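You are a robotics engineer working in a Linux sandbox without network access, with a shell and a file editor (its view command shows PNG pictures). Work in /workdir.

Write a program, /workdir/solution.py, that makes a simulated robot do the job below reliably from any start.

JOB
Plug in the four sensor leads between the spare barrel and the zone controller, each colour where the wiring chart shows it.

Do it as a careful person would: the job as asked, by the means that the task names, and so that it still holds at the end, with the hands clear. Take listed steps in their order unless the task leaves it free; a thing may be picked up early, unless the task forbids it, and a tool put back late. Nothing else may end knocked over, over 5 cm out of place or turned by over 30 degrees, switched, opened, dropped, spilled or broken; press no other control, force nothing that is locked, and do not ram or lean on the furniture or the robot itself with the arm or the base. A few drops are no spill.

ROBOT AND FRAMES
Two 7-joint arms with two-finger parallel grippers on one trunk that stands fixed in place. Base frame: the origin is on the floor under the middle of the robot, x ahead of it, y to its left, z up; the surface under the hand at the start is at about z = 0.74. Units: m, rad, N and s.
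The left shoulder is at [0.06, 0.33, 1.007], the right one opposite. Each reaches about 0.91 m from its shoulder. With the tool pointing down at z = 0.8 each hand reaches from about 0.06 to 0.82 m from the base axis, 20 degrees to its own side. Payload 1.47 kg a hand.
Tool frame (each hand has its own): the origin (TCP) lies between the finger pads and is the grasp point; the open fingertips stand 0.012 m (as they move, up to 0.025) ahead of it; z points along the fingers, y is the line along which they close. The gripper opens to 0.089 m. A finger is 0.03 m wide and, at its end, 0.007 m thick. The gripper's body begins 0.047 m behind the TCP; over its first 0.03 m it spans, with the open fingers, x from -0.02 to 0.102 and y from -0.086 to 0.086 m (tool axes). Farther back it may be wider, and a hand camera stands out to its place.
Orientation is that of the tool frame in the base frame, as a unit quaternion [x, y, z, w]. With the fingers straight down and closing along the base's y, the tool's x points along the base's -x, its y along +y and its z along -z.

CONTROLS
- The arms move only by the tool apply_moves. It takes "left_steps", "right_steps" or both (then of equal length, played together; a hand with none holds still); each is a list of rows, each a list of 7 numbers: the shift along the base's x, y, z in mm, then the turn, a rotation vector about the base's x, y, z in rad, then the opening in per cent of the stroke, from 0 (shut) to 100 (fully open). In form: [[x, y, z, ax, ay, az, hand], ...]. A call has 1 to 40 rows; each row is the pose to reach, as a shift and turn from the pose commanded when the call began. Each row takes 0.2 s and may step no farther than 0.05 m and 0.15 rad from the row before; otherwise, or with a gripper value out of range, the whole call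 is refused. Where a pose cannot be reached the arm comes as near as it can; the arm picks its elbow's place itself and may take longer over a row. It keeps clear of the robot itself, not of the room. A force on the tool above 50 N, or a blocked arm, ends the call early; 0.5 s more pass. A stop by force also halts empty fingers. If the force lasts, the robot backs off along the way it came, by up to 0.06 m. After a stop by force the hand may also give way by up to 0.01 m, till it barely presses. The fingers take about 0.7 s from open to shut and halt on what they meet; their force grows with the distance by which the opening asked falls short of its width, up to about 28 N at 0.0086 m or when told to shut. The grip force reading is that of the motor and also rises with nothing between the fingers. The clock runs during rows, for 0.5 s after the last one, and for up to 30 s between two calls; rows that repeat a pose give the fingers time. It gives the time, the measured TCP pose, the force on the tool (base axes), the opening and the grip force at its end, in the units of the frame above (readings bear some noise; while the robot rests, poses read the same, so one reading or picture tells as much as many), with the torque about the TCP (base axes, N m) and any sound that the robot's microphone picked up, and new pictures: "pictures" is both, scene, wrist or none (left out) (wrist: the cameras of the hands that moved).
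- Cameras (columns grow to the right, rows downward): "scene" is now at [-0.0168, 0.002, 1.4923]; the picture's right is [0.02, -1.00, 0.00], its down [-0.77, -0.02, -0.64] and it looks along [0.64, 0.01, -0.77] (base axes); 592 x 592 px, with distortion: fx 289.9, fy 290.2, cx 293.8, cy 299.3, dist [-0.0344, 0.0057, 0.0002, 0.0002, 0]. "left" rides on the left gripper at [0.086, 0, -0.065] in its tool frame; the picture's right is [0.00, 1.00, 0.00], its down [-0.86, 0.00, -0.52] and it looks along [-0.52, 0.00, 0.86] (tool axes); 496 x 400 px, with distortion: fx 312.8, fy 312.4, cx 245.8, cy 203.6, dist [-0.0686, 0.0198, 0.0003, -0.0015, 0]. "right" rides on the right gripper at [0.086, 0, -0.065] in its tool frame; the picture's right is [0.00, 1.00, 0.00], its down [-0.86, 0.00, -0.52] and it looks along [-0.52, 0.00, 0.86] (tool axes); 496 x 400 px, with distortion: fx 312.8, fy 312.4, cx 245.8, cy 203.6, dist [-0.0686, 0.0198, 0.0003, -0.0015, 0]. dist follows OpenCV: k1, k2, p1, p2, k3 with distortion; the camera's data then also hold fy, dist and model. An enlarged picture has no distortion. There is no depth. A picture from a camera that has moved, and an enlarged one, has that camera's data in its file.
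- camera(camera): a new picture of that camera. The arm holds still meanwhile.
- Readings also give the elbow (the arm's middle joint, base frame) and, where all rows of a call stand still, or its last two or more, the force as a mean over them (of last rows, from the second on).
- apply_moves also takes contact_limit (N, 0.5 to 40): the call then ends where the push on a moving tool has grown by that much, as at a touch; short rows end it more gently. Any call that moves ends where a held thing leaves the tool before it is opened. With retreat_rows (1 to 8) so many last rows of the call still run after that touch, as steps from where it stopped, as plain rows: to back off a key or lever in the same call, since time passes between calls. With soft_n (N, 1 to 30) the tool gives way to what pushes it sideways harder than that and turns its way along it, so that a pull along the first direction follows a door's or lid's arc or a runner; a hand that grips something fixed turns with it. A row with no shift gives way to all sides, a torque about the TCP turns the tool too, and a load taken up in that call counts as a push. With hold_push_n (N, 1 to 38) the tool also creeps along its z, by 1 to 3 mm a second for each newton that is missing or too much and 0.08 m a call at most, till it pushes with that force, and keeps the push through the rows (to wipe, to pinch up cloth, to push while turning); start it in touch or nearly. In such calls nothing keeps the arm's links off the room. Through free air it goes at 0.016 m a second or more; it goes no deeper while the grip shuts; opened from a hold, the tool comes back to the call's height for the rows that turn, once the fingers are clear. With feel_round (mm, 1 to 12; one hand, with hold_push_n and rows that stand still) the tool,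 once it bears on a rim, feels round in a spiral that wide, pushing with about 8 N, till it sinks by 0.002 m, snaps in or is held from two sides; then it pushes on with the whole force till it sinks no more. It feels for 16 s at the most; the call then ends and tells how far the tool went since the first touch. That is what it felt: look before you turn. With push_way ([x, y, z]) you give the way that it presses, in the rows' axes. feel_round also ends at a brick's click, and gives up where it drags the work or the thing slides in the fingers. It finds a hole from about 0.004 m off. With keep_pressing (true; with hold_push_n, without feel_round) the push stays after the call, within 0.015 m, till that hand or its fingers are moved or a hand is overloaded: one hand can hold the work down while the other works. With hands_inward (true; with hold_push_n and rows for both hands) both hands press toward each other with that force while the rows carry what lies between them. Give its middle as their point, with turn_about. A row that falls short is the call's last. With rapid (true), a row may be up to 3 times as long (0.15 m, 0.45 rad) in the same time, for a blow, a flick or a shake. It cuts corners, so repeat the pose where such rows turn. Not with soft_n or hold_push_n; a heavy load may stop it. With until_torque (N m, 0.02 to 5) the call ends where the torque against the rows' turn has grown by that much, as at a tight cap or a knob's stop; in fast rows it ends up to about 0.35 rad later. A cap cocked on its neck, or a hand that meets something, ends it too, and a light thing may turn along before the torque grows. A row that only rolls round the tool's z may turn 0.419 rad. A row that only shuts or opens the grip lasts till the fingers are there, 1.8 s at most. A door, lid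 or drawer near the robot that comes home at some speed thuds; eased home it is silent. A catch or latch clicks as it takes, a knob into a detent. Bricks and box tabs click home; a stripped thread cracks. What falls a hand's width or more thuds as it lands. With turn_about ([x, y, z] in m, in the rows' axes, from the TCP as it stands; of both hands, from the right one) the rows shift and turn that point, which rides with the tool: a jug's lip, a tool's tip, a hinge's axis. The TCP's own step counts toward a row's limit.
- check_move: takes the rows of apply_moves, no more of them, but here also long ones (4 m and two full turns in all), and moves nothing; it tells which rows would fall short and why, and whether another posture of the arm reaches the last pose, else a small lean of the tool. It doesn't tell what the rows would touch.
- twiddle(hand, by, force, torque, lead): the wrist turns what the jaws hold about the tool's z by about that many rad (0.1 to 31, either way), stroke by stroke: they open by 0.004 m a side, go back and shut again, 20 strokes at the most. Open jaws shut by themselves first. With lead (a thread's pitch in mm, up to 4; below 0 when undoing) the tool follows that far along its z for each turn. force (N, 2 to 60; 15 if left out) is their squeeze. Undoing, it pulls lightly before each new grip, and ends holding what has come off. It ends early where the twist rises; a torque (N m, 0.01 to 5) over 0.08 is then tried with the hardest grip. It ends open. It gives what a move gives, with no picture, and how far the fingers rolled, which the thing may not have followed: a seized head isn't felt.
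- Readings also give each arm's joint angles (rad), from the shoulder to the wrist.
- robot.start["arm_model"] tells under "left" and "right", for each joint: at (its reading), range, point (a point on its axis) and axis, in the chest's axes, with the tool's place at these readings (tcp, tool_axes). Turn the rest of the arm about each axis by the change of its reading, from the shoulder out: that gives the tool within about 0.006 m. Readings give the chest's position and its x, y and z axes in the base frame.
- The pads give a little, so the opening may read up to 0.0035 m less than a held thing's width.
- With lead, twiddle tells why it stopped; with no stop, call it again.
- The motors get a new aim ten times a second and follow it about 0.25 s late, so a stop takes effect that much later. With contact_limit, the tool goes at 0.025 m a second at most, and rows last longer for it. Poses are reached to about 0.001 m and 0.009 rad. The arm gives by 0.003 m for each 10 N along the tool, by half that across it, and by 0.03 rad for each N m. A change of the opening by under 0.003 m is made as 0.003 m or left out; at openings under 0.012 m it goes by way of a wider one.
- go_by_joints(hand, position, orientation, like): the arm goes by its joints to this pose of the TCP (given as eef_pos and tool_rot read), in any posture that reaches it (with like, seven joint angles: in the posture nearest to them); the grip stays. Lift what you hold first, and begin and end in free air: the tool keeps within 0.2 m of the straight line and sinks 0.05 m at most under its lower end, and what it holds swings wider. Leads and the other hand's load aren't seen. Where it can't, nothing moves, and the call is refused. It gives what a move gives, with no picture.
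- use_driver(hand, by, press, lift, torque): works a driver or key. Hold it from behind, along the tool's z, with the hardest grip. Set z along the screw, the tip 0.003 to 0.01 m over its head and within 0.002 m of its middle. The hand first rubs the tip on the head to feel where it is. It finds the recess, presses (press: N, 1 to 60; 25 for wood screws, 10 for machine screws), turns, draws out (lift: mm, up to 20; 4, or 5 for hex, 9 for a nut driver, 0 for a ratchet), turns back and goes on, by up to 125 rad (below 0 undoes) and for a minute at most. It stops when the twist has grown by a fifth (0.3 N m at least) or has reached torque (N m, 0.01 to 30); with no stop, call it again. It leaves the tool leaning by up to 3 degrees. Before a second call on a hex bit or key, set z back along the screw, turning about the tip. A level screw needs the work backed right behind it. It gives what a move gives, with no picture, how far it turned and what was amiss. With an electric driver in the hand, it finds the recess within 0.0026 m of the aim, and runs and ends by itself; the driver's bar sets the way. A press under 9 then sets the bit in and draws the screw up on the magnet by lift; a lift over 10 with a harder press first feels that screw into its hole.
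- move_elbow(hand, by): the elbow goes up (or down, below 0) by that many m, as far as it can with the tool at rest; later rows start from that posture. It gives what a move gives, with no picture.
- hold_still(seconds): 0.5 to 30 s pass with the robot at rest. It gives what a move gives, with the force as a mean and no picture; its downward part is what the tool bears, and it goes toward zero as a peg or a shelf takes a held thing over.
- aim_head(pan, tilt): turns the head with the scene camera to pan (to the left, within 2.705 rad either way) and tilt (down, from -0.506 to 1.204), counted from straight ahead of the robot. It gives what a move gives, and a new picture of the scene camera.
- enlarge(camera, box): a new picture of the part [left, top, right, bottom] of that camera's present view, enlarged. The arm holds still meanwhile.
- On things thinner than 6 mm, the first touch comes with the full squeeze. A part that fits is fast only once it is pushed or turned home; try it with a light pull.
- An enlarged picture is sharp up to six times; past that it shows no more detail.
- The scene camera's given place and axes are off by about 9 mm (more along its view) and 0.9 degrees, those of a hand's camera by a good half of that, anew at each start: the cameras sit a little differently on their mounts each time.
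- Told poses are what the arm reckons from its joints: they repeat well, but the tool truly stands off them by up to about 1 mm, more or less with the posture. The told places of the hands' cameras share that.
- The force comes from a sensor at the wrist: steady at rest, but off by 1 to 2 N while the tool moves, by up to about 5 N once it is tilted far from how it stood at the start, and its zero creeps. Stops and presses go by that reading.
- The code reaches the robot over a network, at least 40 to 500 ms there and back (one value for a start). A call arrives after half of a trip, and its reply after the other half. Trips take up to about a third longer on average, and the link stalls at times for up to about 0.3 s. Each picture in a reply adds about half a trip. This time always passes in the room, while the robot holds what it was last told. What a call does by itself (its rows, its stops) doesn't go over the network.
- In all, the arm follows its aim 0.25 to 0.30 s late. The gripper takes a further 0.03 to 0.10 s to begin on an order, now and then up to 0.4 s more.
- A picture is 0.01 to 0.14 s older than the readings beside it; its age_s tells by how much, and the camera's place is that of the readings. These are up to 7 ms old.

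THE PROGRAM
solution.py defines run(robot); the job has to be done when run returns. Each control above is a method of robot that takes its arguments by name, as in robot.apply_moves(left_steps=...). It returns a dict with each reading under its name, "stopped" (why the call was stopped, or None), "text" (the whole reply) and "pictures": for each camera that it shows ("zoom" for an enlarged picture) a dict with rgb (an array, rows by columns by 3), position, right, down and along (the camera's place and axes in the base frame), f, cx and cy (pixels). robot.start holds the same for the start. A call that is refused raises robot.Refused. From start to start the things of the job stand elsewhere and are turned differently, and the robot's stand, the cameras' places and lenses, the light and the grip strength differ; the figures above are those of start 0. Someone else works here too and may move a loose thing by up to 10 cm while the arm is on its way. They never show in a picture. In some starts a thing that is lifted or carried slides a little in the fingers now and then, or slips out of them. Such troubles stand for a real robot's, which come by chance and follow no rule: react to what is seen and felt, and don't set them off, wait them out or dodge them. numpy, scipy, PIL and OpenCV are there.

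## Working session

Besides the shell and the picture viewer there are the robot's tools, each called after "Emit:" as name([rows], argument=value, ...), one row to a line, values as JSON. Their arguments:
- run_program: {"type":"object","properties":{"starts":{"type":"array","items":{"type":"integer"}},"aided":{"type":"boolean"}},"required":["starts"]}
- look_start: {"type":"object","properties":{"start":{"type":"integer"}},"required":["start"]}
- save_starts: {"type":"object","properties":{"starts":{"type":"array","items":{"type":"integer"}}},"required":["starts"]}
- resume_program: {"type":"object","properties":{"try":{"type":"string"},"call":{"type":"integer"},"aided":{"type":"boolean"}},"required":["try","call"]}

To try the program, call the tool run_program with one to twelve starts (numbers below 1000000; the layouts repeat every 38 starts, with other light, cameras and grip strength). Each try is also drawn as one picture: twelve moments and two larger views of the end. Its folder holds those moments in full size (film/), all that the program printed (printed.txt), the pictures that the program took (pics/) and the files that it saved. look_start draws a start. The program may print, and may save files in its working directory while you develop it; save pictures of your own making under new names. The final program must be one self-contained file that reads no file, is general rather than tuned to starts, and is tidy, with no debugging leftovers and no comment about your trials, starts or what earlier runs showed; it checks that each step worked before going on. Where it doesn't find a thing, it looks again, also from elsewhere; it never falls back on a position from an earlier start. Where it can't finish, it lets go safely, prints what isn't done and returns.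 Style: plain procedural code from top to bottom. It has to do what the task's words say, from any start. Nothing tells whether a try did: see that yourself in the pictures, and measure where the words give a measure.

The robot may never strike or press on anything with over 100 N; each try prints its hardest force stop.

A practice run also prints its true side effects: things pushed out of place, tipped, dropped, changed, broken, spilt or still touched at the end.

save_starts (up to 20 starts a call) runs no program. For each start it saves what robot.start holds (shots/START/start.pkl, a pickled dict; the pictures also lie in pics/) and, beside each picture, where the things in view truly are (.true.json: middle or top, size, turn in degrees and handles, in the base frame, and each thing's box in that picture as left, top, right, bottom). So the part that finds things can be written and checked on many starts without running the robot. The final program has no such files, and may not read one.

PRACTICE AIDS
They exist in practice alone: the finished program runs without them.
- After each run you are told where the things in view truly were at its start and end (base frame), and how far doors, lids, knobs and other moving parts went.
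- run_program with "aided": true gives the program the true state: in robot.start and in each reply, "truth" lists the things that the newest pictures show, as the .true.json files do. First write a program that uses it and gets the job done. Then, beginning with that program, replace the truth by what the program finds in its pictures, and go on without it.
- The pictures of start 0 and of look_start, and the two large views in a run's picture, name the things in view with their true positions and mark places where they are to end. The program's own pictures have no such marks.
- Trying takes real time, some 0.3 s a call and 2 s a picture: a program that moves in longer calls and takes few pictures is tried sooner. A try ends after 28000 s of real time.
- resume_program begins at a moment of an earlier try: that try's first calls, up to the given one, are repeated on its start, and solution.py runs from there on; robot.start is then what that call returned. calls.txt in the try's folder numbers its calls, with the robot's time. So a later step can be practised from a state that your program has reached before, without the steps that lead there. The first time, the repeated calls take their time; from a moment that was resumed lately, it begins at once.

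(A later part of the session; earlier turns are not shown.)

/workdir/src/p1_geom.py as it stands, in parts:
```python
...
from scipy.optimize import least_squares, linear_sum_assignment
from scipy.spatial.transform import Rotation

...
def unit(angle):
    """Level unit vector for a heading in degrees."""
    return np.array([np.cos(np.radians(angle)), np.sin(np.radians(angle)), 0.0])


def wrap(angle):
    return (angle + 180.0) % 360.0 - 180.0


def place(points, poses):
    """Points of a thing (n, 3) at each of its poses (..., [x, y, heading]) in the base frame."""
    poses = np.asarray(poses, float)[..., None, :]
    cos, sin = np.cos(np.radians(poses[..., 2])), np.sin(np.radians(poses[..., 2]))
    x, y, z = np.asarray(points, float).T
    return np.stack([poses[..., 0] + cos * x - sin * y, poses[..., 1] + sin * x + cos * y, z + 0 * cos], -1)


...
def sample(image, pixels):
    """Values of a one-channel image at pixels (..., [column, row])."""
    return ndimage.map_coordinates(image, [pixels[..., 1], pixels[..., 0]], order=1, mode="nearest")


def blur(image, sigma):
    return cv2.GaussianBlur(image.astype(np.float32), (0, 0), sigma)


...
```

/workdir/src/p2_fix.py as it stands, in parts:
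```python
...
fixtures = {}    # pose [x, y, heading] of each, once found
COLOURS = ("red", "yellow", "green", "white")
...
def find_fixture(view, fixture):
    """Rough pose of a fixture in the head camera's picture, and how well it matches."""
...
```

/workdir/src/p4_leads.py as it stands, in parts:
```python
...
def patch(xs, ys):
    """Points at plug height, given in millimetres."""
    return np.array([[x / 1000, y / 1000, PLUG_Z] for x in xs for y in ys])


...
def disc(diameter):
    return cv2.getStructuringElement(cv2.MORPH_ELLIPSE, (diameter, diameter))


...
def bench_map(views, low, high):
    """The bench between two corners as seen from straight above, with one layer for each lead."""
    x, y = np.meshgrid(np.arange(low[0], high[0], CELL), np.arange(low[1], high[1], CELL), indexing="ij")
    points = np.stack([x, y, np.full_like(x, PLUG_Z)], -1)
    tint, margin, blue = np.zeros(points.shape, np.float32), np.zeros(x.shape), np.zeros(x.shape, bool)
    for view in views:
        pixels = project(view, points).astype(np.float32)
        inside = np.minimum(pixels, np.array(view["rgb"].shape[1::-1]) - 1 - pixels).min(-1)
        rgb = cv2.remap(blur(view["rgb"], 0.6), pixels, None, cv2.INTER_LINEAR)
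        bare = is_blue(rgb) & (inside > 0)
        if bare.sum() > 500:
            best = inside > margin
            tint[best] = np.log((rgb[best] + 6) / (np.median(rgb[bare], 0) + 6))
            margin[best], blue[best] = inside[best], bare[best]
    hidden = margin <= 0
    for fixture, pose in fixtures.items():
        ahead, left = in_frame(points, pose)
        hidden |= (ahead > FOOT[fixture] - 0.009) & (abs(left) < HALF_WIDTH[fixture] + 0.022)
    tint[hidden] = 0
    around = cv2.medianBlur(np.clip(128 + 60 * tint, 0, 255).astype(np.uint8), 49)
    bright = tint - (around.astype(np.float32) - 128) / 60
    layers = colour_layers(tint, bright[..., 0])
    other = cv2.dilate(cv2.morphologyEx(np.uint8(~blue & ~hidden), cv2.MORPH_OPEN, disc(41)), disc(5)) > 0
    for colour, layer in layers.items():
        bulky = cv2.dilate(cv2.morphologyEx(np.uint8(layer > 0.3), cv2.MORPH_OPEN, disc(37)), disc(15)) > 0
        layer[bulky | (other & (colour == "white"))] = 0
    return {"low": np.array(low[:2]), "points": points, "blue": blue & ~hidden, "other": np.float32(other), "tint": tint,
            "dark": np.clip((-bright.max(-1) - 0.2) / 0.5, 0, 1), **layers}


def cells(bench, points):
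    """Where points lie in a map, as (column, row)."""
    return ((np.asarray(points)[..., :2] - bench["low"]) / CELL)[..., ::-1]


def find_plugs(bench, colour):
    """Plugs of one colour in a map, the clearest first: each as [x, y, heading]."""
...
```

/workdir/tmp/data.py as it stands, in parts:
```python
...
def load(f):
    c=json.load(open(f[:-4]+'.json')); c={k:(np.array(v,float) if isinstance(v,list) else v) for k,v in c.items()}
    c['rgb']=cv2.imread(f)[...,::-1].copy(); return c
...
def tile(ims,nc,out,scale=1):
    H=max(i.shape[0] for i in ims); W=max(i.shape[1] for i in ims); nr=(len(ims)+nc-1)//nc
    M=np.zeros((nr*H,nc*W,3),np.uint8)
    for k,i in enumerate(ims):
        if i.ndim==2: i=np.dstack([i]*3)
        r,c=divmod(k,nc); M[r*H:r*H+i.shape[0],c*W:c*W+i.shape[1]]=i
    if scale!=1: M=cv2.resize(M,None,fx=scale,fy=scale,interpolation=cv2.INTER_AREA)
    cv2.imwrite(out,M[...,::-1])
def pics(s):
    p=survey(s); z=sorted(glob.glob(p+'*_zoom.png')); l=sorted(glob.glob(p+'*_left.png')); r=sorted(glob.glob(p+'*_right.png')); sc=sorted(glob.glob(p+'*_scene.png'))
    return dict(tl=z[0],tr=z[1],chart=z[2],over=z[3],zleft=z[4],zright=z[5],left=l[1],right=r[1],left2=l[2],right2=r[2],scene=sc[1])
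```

```bash
cd /workdir; cat runs/013_start14/calls.txt | cut -c1-220 | sed -n 20,60p; cat runs/013_start14/log.txt | cut -c1-260 | head -40; ls runs/013_start14 runs/013_start14/pics | head -80
```

```text
20 40.2 s camera
21 42.0 s apply_moves
22 42.1 s camera
23 43.0 s apply_moves
24 44.2 s apply_moves
25 45.0 s apply_moves
26 45.9 s apply_moves
27 46.9 s apply_moves
28 50.6 s apply_moves
29 51.5 s apply_moves
30 51.6 s enlarge
31 51.7 s enlarge
32 57.4 s apply_moves
33 62.6 s apply_moves
34 62.7 s camera
35 63.6 s apply_moves
36 65.0 s apply_moves
37 66.0 s apply_moves
38 66.8 s apply_moves
39 67.6 s apply_moves
40 68.6 s apply_moves
41 73.6 s apply_moves
42 78.5 s apply_moves
43 78.6 s enlarge
44 78.8 s enlarge
45 83.3 s apply_moves
46 83.5 s camera
47 84.4 s apply_moves
48 87.2 s apply_moves
49 90.1 s apply_moves
50 91.5 s apply_moves
51 93.1 s apply_moves
52 96.9 s apply_moves
53 98.5 s apply_moves
54 99.7 s apply_moves
55 102.8 s apply_moves
56 120.0 s apply_moves
57 123.6 s apply_moves
58 124.7 s apply_moves
59 125.9 s apply_moves
60 126.7 s apply_moves
{'red': {'barrel': 0, 'controller': 1}, 'yellow': {'barrel': 1, 'controller': 0}, 'green': {'barrel': 2, 'controller': 3}, 'white': {'barrel': 3, 'controller': 2}} {'barrel': array([0.561, 0.244, 0.25 ]), 'controller': array([ 0.5585, -0.096 ,  0.25  ])} [ 0.0
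white barrel [[0.509, 0.019, 60.0, 1.31], [0.47, 0.037, 61.0, 1.375]]
    24 44.2 l {'contact_limit': 6} [0.5106, 0.0079, 0.8333] [71.  -6.  -0.5] F [-0.6, 0.5, 1.6] o 0.0249 0.0 ["stopped in row 3 (left hand): the force on the tool changed by as much as was asked; the commanded pose now lies on the row's line, as far along as t
drop None
white controller [[0.509, 0.019, 60.0, 1.315], [0.47, 0.037, 62.0, 1.38]]
    36 65.0 r {'contact_limit': 6} [0.5062, 0.0084, 0.829] [61.9 -6.4 -0.7] F [-0.8, -0.1, 0.1] o 0.0249 0.0 ["stopped in row 4 (right hand): the force on the tool changed by as much as was asked; the commanded pose now lies on the row's line, as far along as 
drop None
yellow barrel [[0.363, 0.001, 73.0, 1.407], [0.321, 0.012, 72.0, 1.399]]
    48 87.2 l {'contact_limit': 6} [0.3637, -0.0086, 0.7799] [71.1 -6.1  0.4] F [0.7, 0.2, -0.4] o 0.0249 0.0 []
    49 90.1 l {'contact_limit': 2.5} [0.3637, -0.0088, 0.7667] [71.1 -6.2  0.4] F [0.4, 0.0, 0.0] o 0.0249 0.1 ["stopped in row 11 (left hand): the force on the tool changed by as much as was asked; the commanded pose now lies on the row's line, as far along a
drop 0.020200000000000107
    55 102.8 l {'contact_limit': 3} [0.5253, 0.2766, 0.8224] [ 0.2 -6.2 -0.1] F [0.3, -0.2, -1.0] o 0.0129 27.9 ["stopped in row 13 (left hand): the force on the tool changed by as much as was asked; the commanded pose now lies on the row's line, as far along 
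    56 120.0 l {'hold_push_n': 10, 'feel_round': 5} [0.5325, 0.2768, 0.8229] [ 0.  -4.8 -0.1] F [-8.4, -0.3, -0.9] o 0.0129 28.5 ['the left tool went since the first touch: [0.0048, 0.0001, 0.0003]']
    57 123.6 l {'contact_limit': 18} [0.5378, 0.2765, 0.8221] [ 0.  -3.6  0. ] F [-0.8, 0.2, -0.7] o 0.0129 27.8 ['heard: snap', "stopped in row 15 (left hand): the force on the tool changed by as much as was asked; the commanded pose now lies on the row's lin
inserted True
yellow controller [[0.271, 0.067, -180.0, 1.288]]
    69 142.2 r {'contact_limit': 6} [0.2875, 0.0636, 0.7809] [-179.9   -5.5    0.8] F [0.0, 0.1, 0.2] o 0.0249 0.0 []
    70 145.0 r {'contact_limit': 2.5} [0.2874, 0.0634, 0.7668] [-179.9   -5.5    0.8] F [-0.2, 0.0, 0.0] o 0.0249 0.1 []
drop 0.020400000000000085
    77 160.2 r {'contact_limit': 3} [0.5224, -0.0095, 0.7983] [-0.  -5.8  0.6] F [0.2, -0.8, 0.6] o 0.0129 28.2 ["stopped in row 12 (right hand): the force on the tool changed by as much as was asked; the commanded pose now lies on the row's line, as far along
    78 170.6 r {'hold_push_n': 10, 'feel_round': 5} [0.5322, -0.0102, 0.8] [ 1.1 -1.3 -0. ] F [0.2, 0.4, -0.4] o 0.0129 27.3 ['the right tool went since the first touch: [0.007, -0.0005, 0.0017]', 'stopped in row 2 (right hand): it sank and bears again, or is 
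    79 174.1 r {'contact_limit': 18} [0.5368, -0.0099, 0.7991] [ 1.  -0.7 -0.5] F [0.3, 1.2, -2.6] o 0.0129 27.8 ['heard: snap', "stopped in row 14 (right hand): the force on the tool changed by as much as was asked; the commanded pose now lies on the row's li
inserted True
red controller [[0.331, 0.118, -105.0, 1.38], [0.289, 0.132, -104.0, 1.379]]
    90 191.4 r {'contact_limit': 6} [0.3398, 0.1258, 0.7811] [-102.    -6.7    0.2] F [-0.1, 0.2, 0.3] o 0.0249 0.1 []
    91 194.2 r {'contact_limit': 2.5} [0.3397, 0.1264, 0.7679] [-102.    -6.7    0.2] F [-0.2, -0.1, -0.2] o 0.0249 0.1 []
drop 0.021300000000000097
    97 207.5 r {'contact_limit': 3} [0.5257, -0.0678, 0.7993] [-0.  -6.3  0.2] F [-0.3, -0.2, -0.6] o 0.0129 28.2 ["stopped in row 16 (right hand): the force on the tool changed by as much as was asked; the commanded pose now lies on the row's line, as far alo
    98 224.8 r {'hold_push_n': 10, 'feel_round': 5} [0.5345, -0.0682, 0.801] [ 1.9 -1.9 -1.1] F [-0.1, 0.4, -1.5] o 0.0129 28.0 ['the right tool went since the first touch: [0.006, -0.0003, 0.0016]', 'stopped in row 2 (right hand): it sank and bears again, or 
    99 228.0 r {'contact_limit': 18} [0.5378, -0.0685, 0.8007] [ 2.1 -1.6 -0.6] F [-0.2, 0.1, -0.9] o 0.0129 27.8 ['heard: snap', "stopped in row 13 (right hand): the force on the tool changed by as much as was asked; the commanded pose now lies on the row's l
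inserted True
red barrel [[0.25, 0.11, -173.0, 1.272]]
    111 247.6 l {'contact_limit': 6} [0.2641, 0.1102, 0.7806] [-173.2   -6.5   -0. ] F [0.4, -0.1, -0.7] o 0.0249 0.1 []
    112 250.6 l {'contact_limit': 2.5} [0.2639, 0.1103, 0.7666] [-173.2   -6.4   -0. ] F [0.7, 0.0, 0.5] o 0.0249 0.0 ["stopped in row 11 (left hand): the force on the tool changed by as much as was asked; the commanded pose now lies on the row's line, as far 
drop 0.020200000000000107
    119 266.7 l {'contact_limit': 3} [0.5242, 0.3422, 0.822] [ 0.2 -6.1 -0.2] F [0.3, -1.1, 0.2] o 0.0129 28.3 ["stopped in row 11 (left hand): the force on the tool changed by as much as was asked; the commanded pose now lies on the row's line, as far along a
    120 278.1 l {'hold_push_n': 10, 'feel_round': 5} [0.5335, 0.3417, 0.8238] [ 1.1 -2.8  0.5] F [-1.3, 0.0, -1.1] o 0.0129 27.8 ['the left tool went since the first touch: [0.0056, -0.0006, 0.0015]', 'stopped in row 2 (left hand): it sank and bears again, or 
    121 281.2 l {'contact_limit': 18} [0.5381, 0.342, 0.8234] [ 1.1 -2.3  0.2] F [-0.6, -0.5, -1.6] o 0.0129 27.4 ['heard: snap', "stopped in row 13 (left hand): the force on the tool changed by as much as was asked; the commanded pose now lies on the row's li
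inserted True
green barrel [[0.51, 0.17, -100.0, 1.153], [0.464, 0.174, -92.0, 0.912]]
runs/013_start14:
calls.txt
film
film.png
log.txt
maps.png
pics
printed.txt
solution.py

runs/013_start14/pics:
000_left.json
000_left.png
000_right.json
000_right.png
000_scene.json
000_scene.png
004_scene.json
004_scene.png
007_left.json
007_left.png
009_left.json
009_left.png
013_right.json
013_right.png
016_right.json
016_right.png
018_zoom.json
018_zoom.png
022_zoom.json
022_zoom.png
023_zoom.json
023_zoom.png
026_left.json
026_left.png
028_left.json
028_left.png
038_zoom.json
038_zoom.png
039_zoom.json
039_zoom.png
044_right.json
044_right.png
055_zoom.json
055_zoom.png
056_zoom.json
056_zoom.png
059_left.json
059_left.png
082_zoom.json
082_zoom.png
083_zoom.json
083_zoom.png
087_right.json
087_right.png
110_zoom.json
110_zoom.png
111_zoom.json
111_zoom.png
113_right.json
113_right.png
133_zoom.json
133_zoom.png
134_zoom.json
134_zoom.png
138_left.json
138_left.png
159_zoom.json
159_zoom.png
160_zoom.json
160_zoom.png
164_left.json
164_left.png
166_left.json
166_left.png
176_zoom.json
176_zoom.png
177_zoom.json
177_zoom.png
179_right.json
```

View /workdir/runs/013_start0/maps.png

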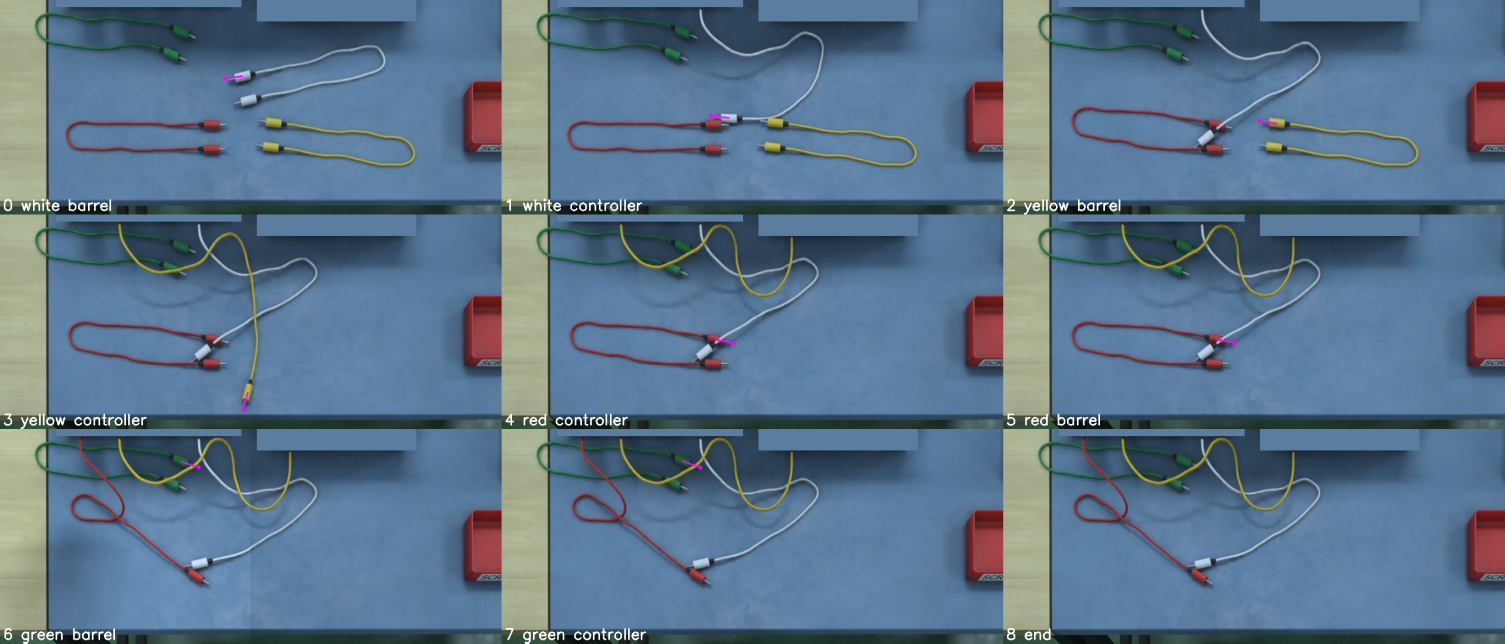

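View /workdir/start0/pics/000_scene.png

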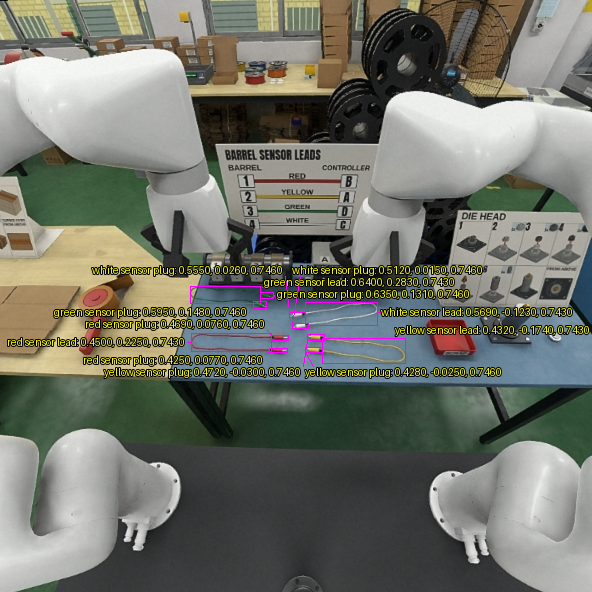

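```bash
cd /workdir; cat tmp/data.py tmp/stats.py tmp/t_plug.py; ls shots | head -50; ls shots/0 shots/0/pics; cat runs/013_start14/log.txt | cut -c1-200 | sed -n 41,80p
```

```text
import json, glob, numpy as np, cv2, os, pickle
def load(f):
    c=json.load(open(f[:-4]+'.json')); c={k:(np.array(v,float) if isinstance(v,list) else v) for k,v in c.items()}
    c['rgb']=cv2.imread(f)[...,::-1].copy(); return c
def survey(s):
    return [d for d in sorted(glob.glob(f'/workdir/runs/0*_start{s}')) if int(os.path.basename(d)[:3]) in (8,9)][0]+'/pics/'
def things(s):
    T={}
    for c in ('scene','left','right'):
        for t in json.load(open(f'/workdir/shots/{s}/pics/000_{c}.true.json'))['things']: T[(t['name'],tuple(t['centre']))]=t
    return list(T.values())
def tile(ims,nc,out,scale=1):
    H=max(i.shape[0] for i in ims); W=max(i.shape[1] for i in ims); nr=(len(ims)+nc-1)//nc
    M=np.zeros((nr*H,nc*W,3),np.uint8)
    for k,i in enumerate(ims):
        if i.ndim==2: i=np.dstack([i]*3)
        r,c=divmod(k,nc); M[r*H:r*H+i.shape[0],c*W:c*W+i.shape[1]]=i
    if scale!=1: M=cv2.resize(M,None,fx=scale,fy=scale,interpolation=cv2.INTER_AREA)
    cv2.imwrite(out,M[...,::-1])
def pics(s):
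    p=survey(s); z=sorted(glob.glob(p+'*_zoom.png')); l=sorted(glob.glob(p+'*_left.png')); r=sorted(glob.glob(p+'*_right.png')); sc=sorted(glob.glob(p+'*_scene.png'))
    return dict(tl=z[0],tr=z[1],chart=z[2],over=z[3],zleft=z[4],zright=z[5],left=l[1],right=r[1],left2=l[2],right2=r[2],scene=sc[1])
import pickle, json, numpy as np
for s in range(38):
    d=pickle.load(open(f'/workdir/shots/{s}/start.pkl','rb'))
    T={}
    for c in ('scene','left','right'):
        for t in json.load(open(f'/workdir/shots/{s}/pics/000_{c}.true.json'))['things']:
            T[(t['name'],tuple(t['centre']))]=t
    pl=[t for t in T.values() if 'plug' in t['name']]
    print(s,d['chest position'][2],'f',[round(d['pictures'][c]['f']) for c in ('scene','left','right')],d['pictures']['scene']['position'].round(2),' '.join(f"{t['name'][0]}{t['centre'][0]:.2f},{t['centre'][1]:.2f},{t['centre'][2]:.3f}{'' if t.get('tilt')==90 else '/'+str(t.get('tilt'))}" for t in pl), set(t['name'] for t in T.values() if 'sensor' not in t['name']) or '')
from data import *
import time,sys
exec(open('../src/p1_geom.py').read()+open('../src/p2_fix.py').read()+open('../src/p4_leads.py').read())
def draw(b,pl):
    im=np.clip(np.exp(b['tint'])*[90,125,160],0,255).astype(np.uint8); im2=im*0
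    for c,col in zip(COLOURS,((255,0,0),(255,255,0),(0,255,0),(255,255,255))):
        im2=np.maximum(im2,(b[c][...,None]*np.array(col)).astype(np.uint8))
    im2=np.maximum(im2,(b['dark'][...,None]*np.array([0,0,160])).astype(np.uint8))
    im2=np.ascontiguousarray(im2)
    for c,p in pl:
        q=cells(b,place(patch((0,30),(0,)),p[:3])).astype(int); cv2.arrowedLine(im2,tuple(map(int,q[0])),tuple(map(int,q[1])),(255,0,255),1)
    return [im[::-1,::-1],im2[::-1,::-1]]
if __name__=='__main__':
  ims=[]
  for s in range(24):
    P=pics(s); c,_=find_fixture(load(P['scene']),'controller'); t=time.time()
    b=bench_map([load(P['tl']),load(P['tr'])],c[:2]+[-.36,-.30],c[:2]+[.04,.62]); pl=[(k,p) for k in COLOURS for p in find_plugs(b,k)]
    T=[(x['name'].split()[0],np.array(x['centre'][:2])) for x in things(s) if 'plug' in x['name']]
    good=[];bad=[]
    for k,p in pl:
        d=[np.linalg.norm(p[:2]+.001*unit(p[2])[:2]-q) for kk,q in T if kk==k]
        (good if d and min(d)<.035 else bad).append(f'{k[0]}{p[3]:.2f}')
    print(s,len(T),*good,'BAD',*bad,round(time.time()-t,1))
    if str(s) in sys.argv[1:]: ims+=draw(b,pl)
  tile(ims,2,'a.png',.8)
0
1
10
11
12
13
14
15
16
17
18
19
2
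20
21
22
23
24
25
26
27
28
29
3
30
31
32
33
34
35
36
37
4
5
6
7
8
9
shots/0:
pics
start.pkl

shots/0/pics:
000_left.json
000_left.png
000_left.true.json
000_right.json
000_right.png
000_right.true.json
000_scene.json
000_scene.png
000_scene.true.json
    135 303.1 l {'contact_limit': 6} [0.5187, 0.1766, 0.8088] [-113.    -6.2    0. ] F [-0.7, 0.5, 0.4] o 0.0243 0.1 ["stopped in row 8 (left hand): the force on the tool changed by as much as was ask
drop None
green controller [[0.51, 0.17, -100.0, 1.15], [0.464, 0.174, -92.0, 0.897]]
    149 327.1 r {'contact_limit': 6} [0.5209, 0.1772, 0.8089] [-113.3   -6.4    0.8] F [-0.6, 0.3, 0.3] o 0.0249 0.0 ["stopped in row 8 (right hand): the force on the tool changed by as much as was as
drop None
```

View /workdir/runs/013_start14/maps.png

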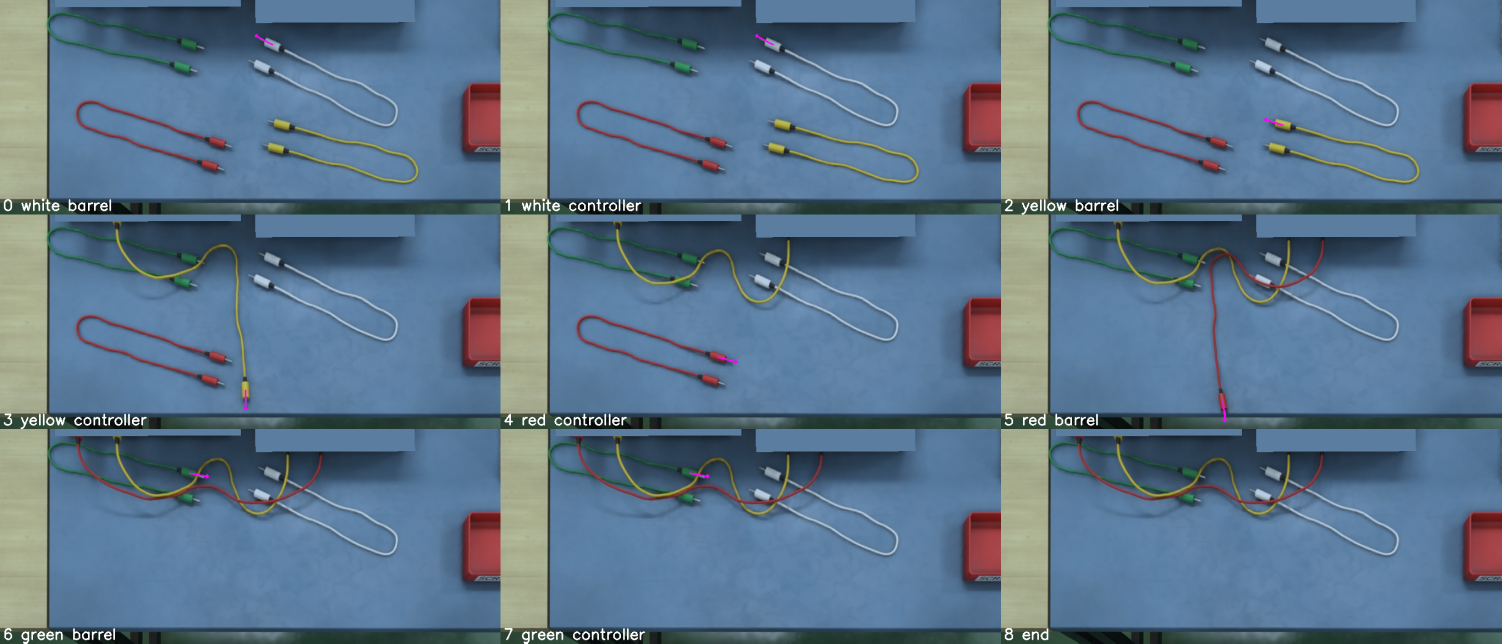

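View /workdir/runs/013_start19/maps.png

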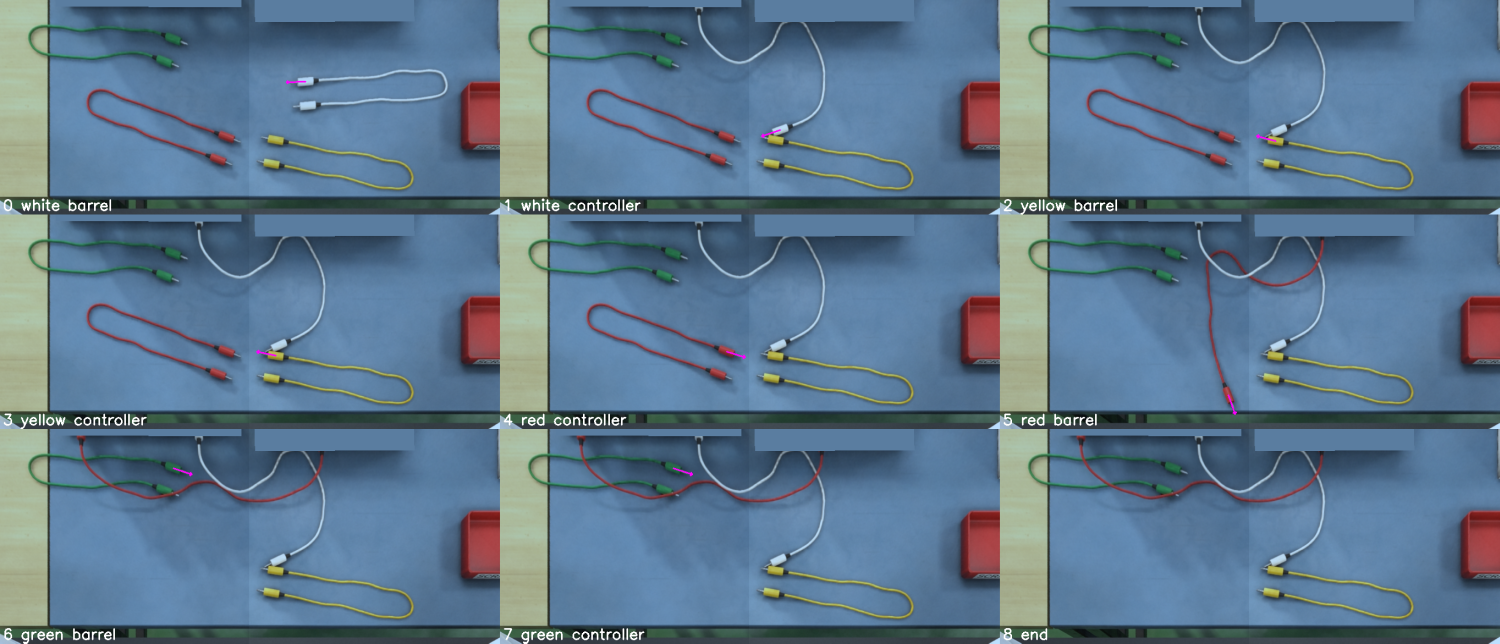

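```bash
cd /workdir/tmp; cat > t_st.py <<'E'
from data import *
exec(open('../src/p1_geom.py').read()+open('../src/p2_fix.py').read()+open('../src/p4_leads.py').read())
ims=[]
for s in range(24):
    P=pics(s); c,_=find_fixture(load(P['scene']),'controller'); fixtures['controller']=c*[1,1,0]; fixtures['barrel']=c*[1,1,0]+[0,.342,0]
    b=bench_map([load(P['tl']),load(P['tr'])],c[:2]+[-.36,-.30],c[:2]+[.04,.62])
    t=f'{s:2d} {c[0]:.2f} {c[1]:.2f} '
    for k in ('white','green','yellow','red'):
        pl=sorted(find_plugs(b,k)[:2],key=lambda p:-p[0]); t+=' | '+k[0]+' '+' '.join(f'{1000*(c[0]-p[0]):3.0f},{1000*(p[1]-c[1]):3.0f},{p[2]:4.0f}' for p in (pl if k in('white','green') else pl[:1]))
    print(t); ims.append(np.clip(np.exp(b['tint'])*[90,125,160],0,255).astype(np.uint8)[::-1,::-1])
tile(ims,4,'a.png',.42)
E
python t_st.py
```

```text
 0 0.66 -0.17  | w 109,171, 102 152,160, 103 | g  30,280,-108  70,298,-108 | y 194,114,  81 | r 197,226, -90
 1 0.63 -0.20  | w  20, 13, 109  60, -4, 106 | g 120,280, -66 162,264, -66 | y 232, 41,  90 | r 256,216, -67
 2 0.60 -0.19  | w  83, 21, 120 118, -5, 123 | g 128,213, -93 171,207, -90 | y 192, 40,  93 | r 187,308,-114
 3 0.62 -0.08  | w  67, 55,  88 110, 51,  91 | g  57,249,-102  98,259,-102 | y 203, -2,  55 | r 185,294, -68
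 4 0.66 -0.16  | w  96, 82,  97 139, 74,  98 | g  66,258, -49 101,232, -51 | y 238, 44, 108 | r 201,236,-114
 5 0.68 -0.15  | w  20,104,  68  59,120,  65 | g  92,268,-103 135,282,-106 | y 240, 94,  75 | r 252,217, -77
 6 0.58 -0.04  | w 130,125,  57 168,148,  56 | g  46,206, -66  89,196, -68 | y 184, 12,  94 | r 199,296, -96
 7 0.52 -0.24  | w 113, 76,  75 156, 81,  82 | g  21,125,-120  56,150,-120 | y 198,174,  98 | r 207,299, -74
 8 0.57 -0.10  | w  96,128,  74 140,134,  79 | g  68,292, -50 105,267, -54 | y 234, 70, 102 | r 196,270, -73
 9 0.60 -0.15  | w  21,158,  81  43,158,  77 | g  55,260, -74  97,252, -76 | y 226,111,  91 | r 204,203, -80
10 0.66 -0.16  | w  55, 35, 106  94, 17, 106 | g 133,235,-120 170,258,-120 | y 229, 98,  87 | r 254,211, -70
11 0.54 -0.19  | w  19,190, 123  52,165, 121 | g 117,218,-118 153,240,-120 | y 228, 57, 119 | r 206,278, -82
12 0.54 -0.15  | w  27, 28,  73  71, 37,  73 | g 115,237, -74 159,227, -75 | y 252, 87, 118 | r 267,210, -98
13 0.55 -0.20  | w  73, 50,  72 115, 60,  76 | g 120,237, -88 163,236, -88 | y 194,120,  68 | r 232,252, -69
14 0.54 -0.08  | w  51,114,  59  90,132,  62 | g  52,263,-102  94,275,-102 | y 194, 94,  73 | r 228,210,-106
15 0.55 -0.15  | w   5,159, 148  44,134, 113 | g  51,236, -80  95,233, -81 | y 193,  8, 116 | r 215,228,-105
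16 0.67 -0.16  | w  43,192,  72  85,200,  72 | g 211,167, -95 260,175, -96 | y 215, 29, 109 | r 232,260,-117
17 0.53 -0.14  | w 123,173,  59 162,196,  56 | g 108,296, -66 148,277, -62 | y 245, 30,  98 | r 223,269,-108
18 0.58 -0.18  | w  25, 38, 115  64, 17, 112 | g  67,224, -99 110,237,-102 | y 211, 34, 115 | r 216,241, -98
19 0.52 -0.16  | w 120, 54,  92 163, 50,  92 | g  42,294,-108  83,310,-107 | y 227,109,  77 | r 221,198,-108
20 0.58 -0.23  | w  63, 32, 114 101,  9, 114 | g  61,236,-110 101,255,-112 | y 220,107,  80 | r 196,297, -64
21 0.66 -0.03  | w 105,123,  60 144,143,  60 | g  72,264, -68 113,251, -71 | y 260, 45,  90 | r 207,219, -65
22 0.69 -0.22  | w  74,  9,  77 118, 15,  81 | g  26,204, -60  68,186, -60 | y 256,138, 116 | r 141,345, -95
23 0.51 -0.25  | w  85, 44,  63 126, 53,  74 | g 136,210,-110 176,226,-111 | y 199, 22,  90 | r 228,253, -69
```

View /workdir/tmp/a.png

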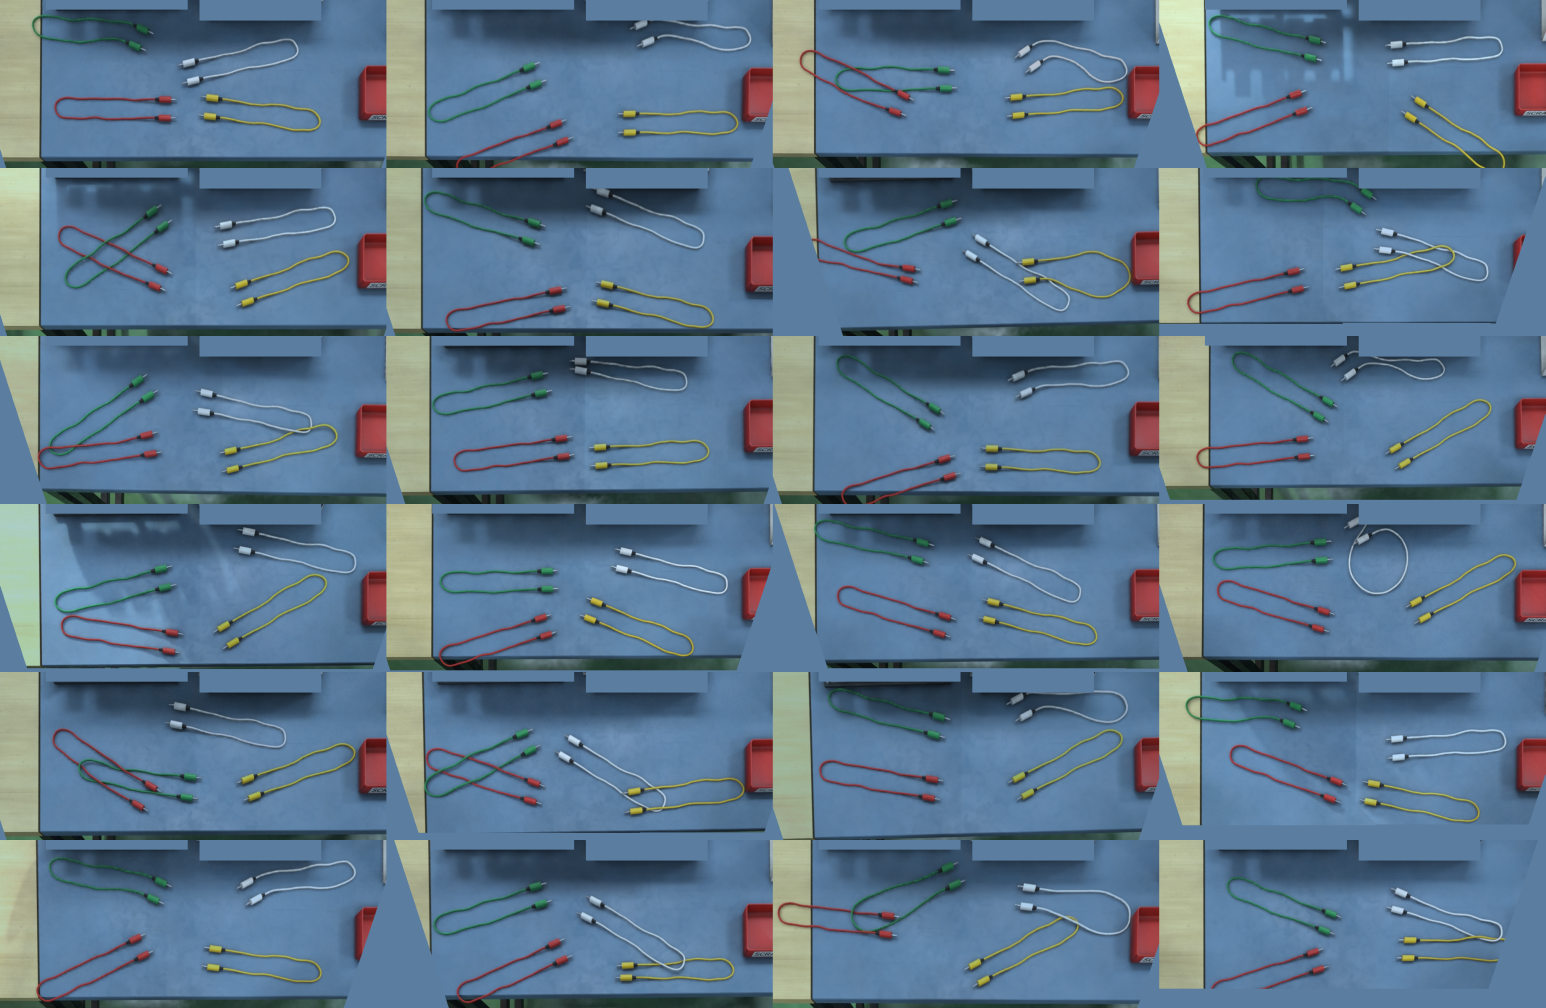

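```bash
cd /workdir
python - <<'E'
import re
s=open('src/p4_leads.py').read()
s=s.replace('''    return {"low": np.array(low[:2]), "points": points, "blue": blue & ~hidden, "other": np.float32(other), "tint": tint,
            "dark": np.clip((-bright.max(-1) - 0.2) / 0.5, 0, 1), **layers}
''','''    top = cv2.morphologyEx(np.uint8(blue & (tint.min(-1) > -1.6)), cv2.MORPH_OPEN, disc(21))
    top = cv2.morphologyEx(top, cv2.MORPH_CLOSE, disc(45)) > 0
    taken = (np.max(list(layers.values()), 0) > 0.4) | (~blue & ~hidden)
    return {"low": np.array(low[:2]), "points": points, "top": np.float32(top), "taken": np.float32(taken), "tint": tint,
            "other": np.float32(other), "dark": np.clip((-bright.max(-1) - 0.2) / 0.5, 0, 1), **layers}
''')
s+='''def layer_at(bench, layer, points, poses):
    """Mean of a map's layer over a patch of points, for each of the patch's poses."""
    return sample(layer, cells(bench, place(points, poses))).mean(-1)


def find_cable(bench, colour):
    """Poses along the middle of a lead's cable, every few millimetres; each heads one way or the other along it."""
    soft = blur(bench[colour], 2.0)
    slope_x, slope_y = np.gradient(soft)
    across = 0.5 * np.arctan2(blur(2 * slope_x * slope_y, 5.0), blur(slope_x ** 2 - slope_y ** 2, 5.0))
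    seen = soft > 0.25
    poses = np.c_[bench["points"][seen][:, :2], np.degrees(across[seen]) + 90]
    middle, left, right, far = [layer_at(bench, soft, patch(xs, ys), poses) for xs, ys in (
        ((0,), (0,)), ((0,), (1,)), ((0,), (-1,)), ((-3, 3), (-6, 6)))]
    line = layer_at(bench, soft, patch(range(-9, 10, 3), (0,)), poses)
    poses = poses[(middle >= left) & (middle >= right) & (far < 0.4 * middle) & (line > 0.2)]
    return poses[np.unique(np.floor(poses[:, :2] / 0.004), axis=0, return_index=True)[1]]


def trace(cable, start):
    """How far each pose of a cable is from a start along the cable, and the poses turned to head back there."""
    points = np.r_[[start[:2]], cable[:, :2]]
    gaps = np.linalg.norm(points[:, None] - points, axis=2)
    lengths, before = dijkstra(gaps + 8 * np.maximum(gaps - 0.016, 0) + 1e-6, indices=0, return_predecessors=True)
    back = points[before[1:]] - points[1:]
    wrong = abs(wrap(np.degrees(np.arctan2(back[:, 1], back[:, 0])) - cable[:, 2])) > 90
    return lengths[1:], cable + np.outer(wrong, [0, 0, 180])


'''
open('src/p4_leads.py','w').write(s)
s=open('src/p1_geom.py').read()
s=s.replace('from scipy.spatial.transform','from scipy.sparse.csgraph import dijkstra\nfrom scipy.spatial.transform')
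open('src/p1_geom.py','w').write(s)
E
cd tmp; cat > t_cab.py <<'E'
from data import *
import time,sys
exec(open('../src/p1_geom.py').read()+open('../src/p2_fix.py').read()+open('../src/p4_leads.py').read())
CC=dict(zip(COLOURS,((255,0,0),(255,255,0),(0,255,0),(255,255,255))))
def smap(s):
    P=pics(s); c,_=find_fixture(load(P['scene']),'controller'); fixtures['controller']=c*[1,1,0]; fixtures['barrel']=c*[1,1,0]+[0,.342,0]
    return bench_map([load(P['tl']),load(P['tr'])],c[:2]+[-.36,-.30],c[:2]+[.04,.62])
def draw(b):
    im=np.ascontiguousarray(np.dstack([70*b['taken'],70*b['taken'],70*b['taken']+90*b['top']]).astype(np.uint8))
    for k in COLOURS:
        for q in cells(b,find_cable(b,k)).round().astype(int): cv2.circle(im,tuple(map(int,q)),1,CC[k],-1)
        for p in find_plugs(b,k):
            q=cells(b,place(patch((0,30),(0,)),p[:3])).astype(int); cv2.arrowedLine(im,tuple(map(int,q[0])),tuple(map(int,q[1])),CC[k],2)
    return im[::-1,::-1]
if __name__=='__main__':
    ims=[draw(smap(int(s))) for s in sys.argv[1:]]
    tile(ims,3,'a.png',.56)
E
time python t_cab.py 0 1 2 3 4 6 7 9 10 11 12 15 17 18 22
```

```text
real	0m34.539s
user	0m27.798s
sys	0m9.605s
```

View /workdir/tmp/a.png

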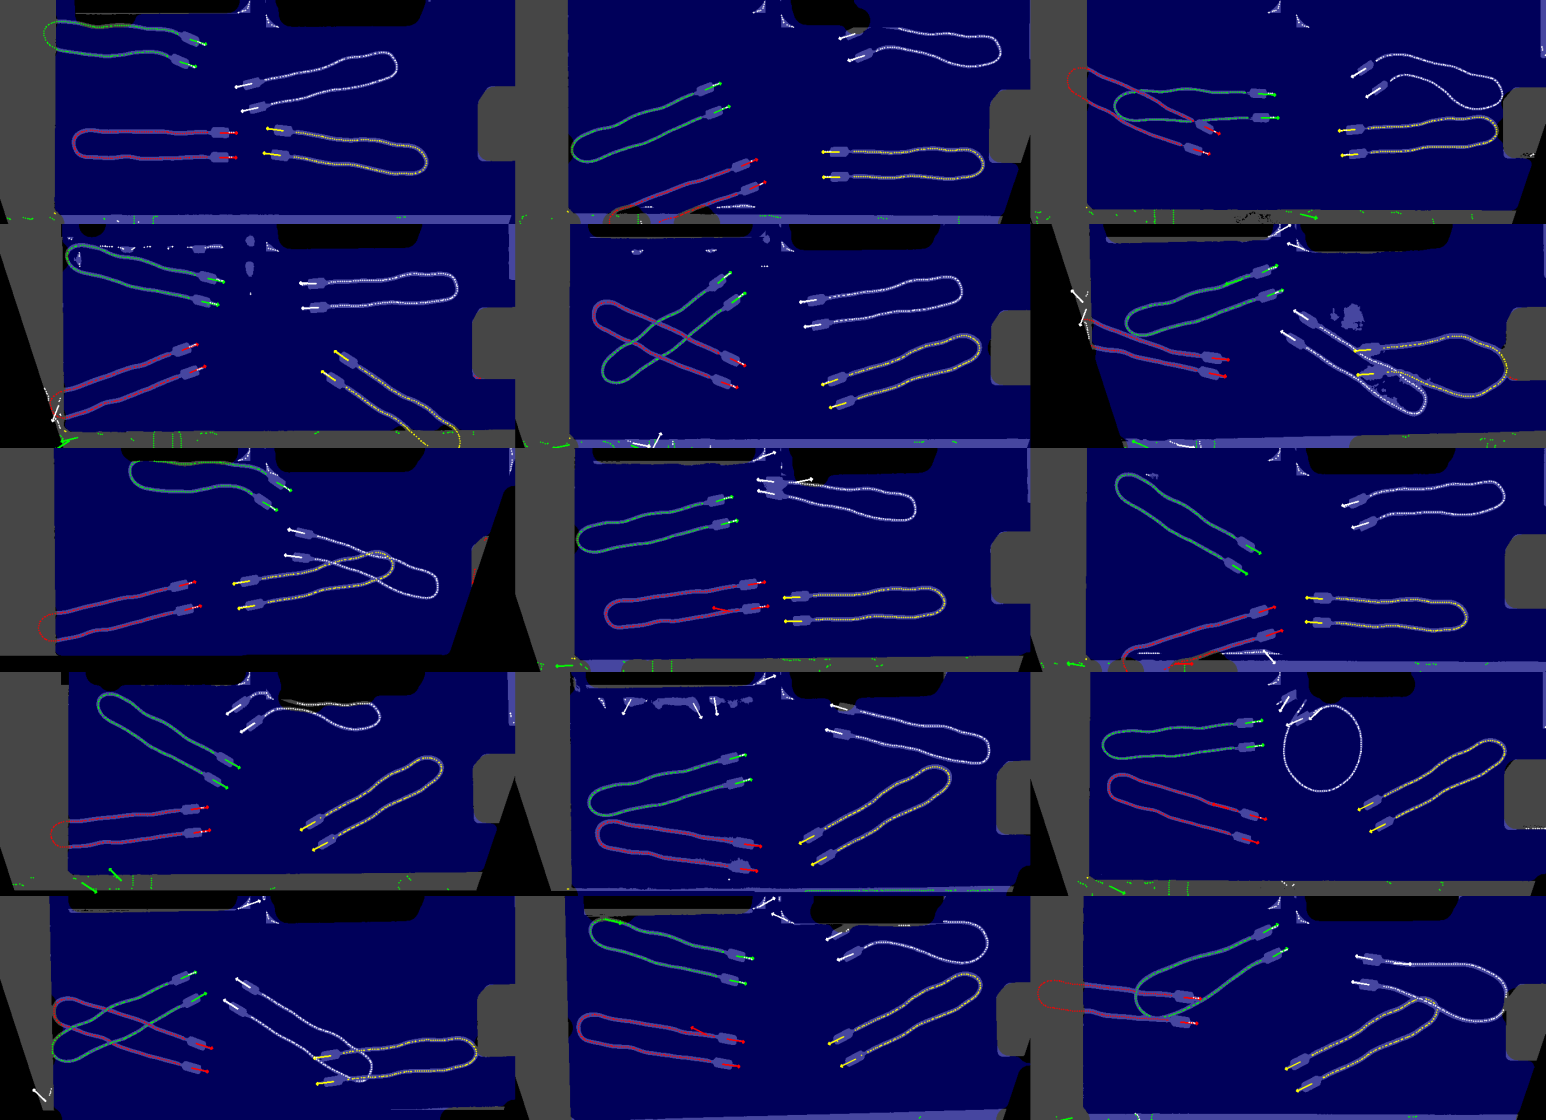

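```bash
cd /workdir/tmp; cat > t_w.py <<'E'
from t_cab import *
for s in range(24):
    b=smap(s); t=b['tint']; around=cv2.medianBlur(np.clip(128+60*t,0,255).astype(np.uint8),49); br=t-(around.astype(np.float32)-128)/60
    pl=find_plugs(b,'white')[:2]; cab=find_cable(b,'white'); L,_=trace(cab,pl[0]-.025*np.r_[unit(pl[0][2])[:2],0,0]); cab=cab[(L<.3)]
    v=np.stack([sample(br[...,c],cells(b,cab)) for c in range(3)],1)
    m=b['white']>.5
    for q in cells(b,np.r_[cab[:,:2],np.array(pl)[:,:2]]).astype(int): m[max(q[1]-25,0):q[1]+25,max(q[0]-25,0):q[0]+25]=0
    m[:290]=0; m[:,:400]=0; o=br[m]
    rows=np.median(t.sum(-1),1); g=np.gradient(blur(rows[:,None],1.5)[:,0])[:90]
    print(s,'cable R',np.percentile(v[:,0],[10,50]).round(2),'R-B',np.percentile(v[:,0]-v[:,2],[5,50]).round(2),'| art',len(o),len(o) and (np.percentile(o[:,0],[50]).round(2),np.percentile(o[:,0]-o[:,2],[50,90]).round(2)),'edge',360-g.argmax(),g.max().round(2))
E
python t_w.py
```

```text
0 cable R [0.57 0.64] R-B [0.28 0.31] | art 519 (array([0.63]), array([0.07, 0.13])) edge 335 0.36
1 cable R [0.66 0.97] R-B [0.34 0.42] | art 467 (array([0.67]), array([0.07, 0.08])) edge 334 0.27
2 cable R [0.62 0.67] R-B [0.31 0.42] | art 467 (array([0.67]), array([0.07, 0.08])) edge 326 0.31
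3 cable R [0.69 0.76] R-B [0.3  0.33] | art 1380 (array([0.36]), array([0.  , 0.03])) edge 322 0.25
4 cable R [0.59 0.73] R-B [0.26 0.31] | art 453 (array([0.42]), array([0.02, 0.27])) edge 335 0.34
5 cable R [0.53 0.61] R-B [0.23 0.26] | art 412 (array([0.87]), array([0.07, 0.08])) edge 343 0.44
6 cable R [0.51 0.57] R-B [-0.01  0.26] | art 528 (array([0.83]), array([0.07, 0.27])) edge 334 0.36
7 cable R [0.58 0.64] R-B [0.25 0.29] | art 532 (array([0.55]), array([0.05, 0.3 ])) edge 326 0.29
8 cable R [0.49 0.54] R-B [0.26 0.3 ] | art 509 (array([0.57]), array([0.03, 0.07])) edge 331 0.3
9 cable R [0.65 0.84] R-B [0.25 0.33] | art 293 (array([0.95]), array([0.07, 0.29])) edge 327 0.4
10 cable R [0.56 0.67] R-B [0.28 0.32] | art 474 (array([0.77]), array([0.08, 0.1 ])) edge 331 0.44
11 cable R [0.61 0.81] R-B [0.05 0.38] | art 6 (array([0.65]), array([0.6 , 0.63])) edge 314 0.3
12 cable R [0.53 0.57] R-B [0.23 0.26] | art 2426 (array([0.39]), array([0.07, 0.1 ])) edge 342 0.58
13 cable R [0.71 0.78] R-B [0.34 0.36] | art 467 (array([0.65]), array([0.05, 0.07])) edge 322 0.34
14 cable R [0.5 0.6] R-B [0.27 0.33] | art 512 (array([0.8]), array([0.08, 0.1 ])) edge 329 0.35
15 cable R [0.64 0.76] R-B [0.34 0.38] | art 245 (array([0.77]), array([0.08, 0.33])) edge 325 0.33
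16 cable R [0.49 0.55] R-B [0.23 0.27] | art 480 (array([0.77]), array([0.05, 0.08])) edge 338 0.44
17 cable R [0.57 0.62] R-B [0.28 0.32] | art 484 (array([0.62]), array([0.07, 0.08])) edge 339 0.25
18 cable R [0.63 1.  ] R-B [0.26 0.4 ] | art 504 (array([0.85]), array([0.07, 0.08])) edge 346 0.28
19 cable R [0.62 0.65] R-B [0.25 0.28] | art 493 (array([0.43]), array([0.03, 0.07])) edge 323 0.04
20 cable R [0.66 0.7 ] R-B [0.27 0.31] | art 496 (array([0.53]), array([0.07, 0.07])) edge 334 0.35
21 cable R [0.53 0.61] R-B [0.14 0.29] | art 528 (array([0.77]), array([0.07, 0.24])) edge 328 0.37
22 cable R [0.56 0.61] R-B [0.21 0.26] | art 559 (array([0.5]), array([0.07, 0.3 ])) edge 341 0.32
23 cable R [0.61 0.65] R-B [0.28 0.31] | art 466 (array([0.53]), array([0.07, 0.08])) edge 282 0.01
```

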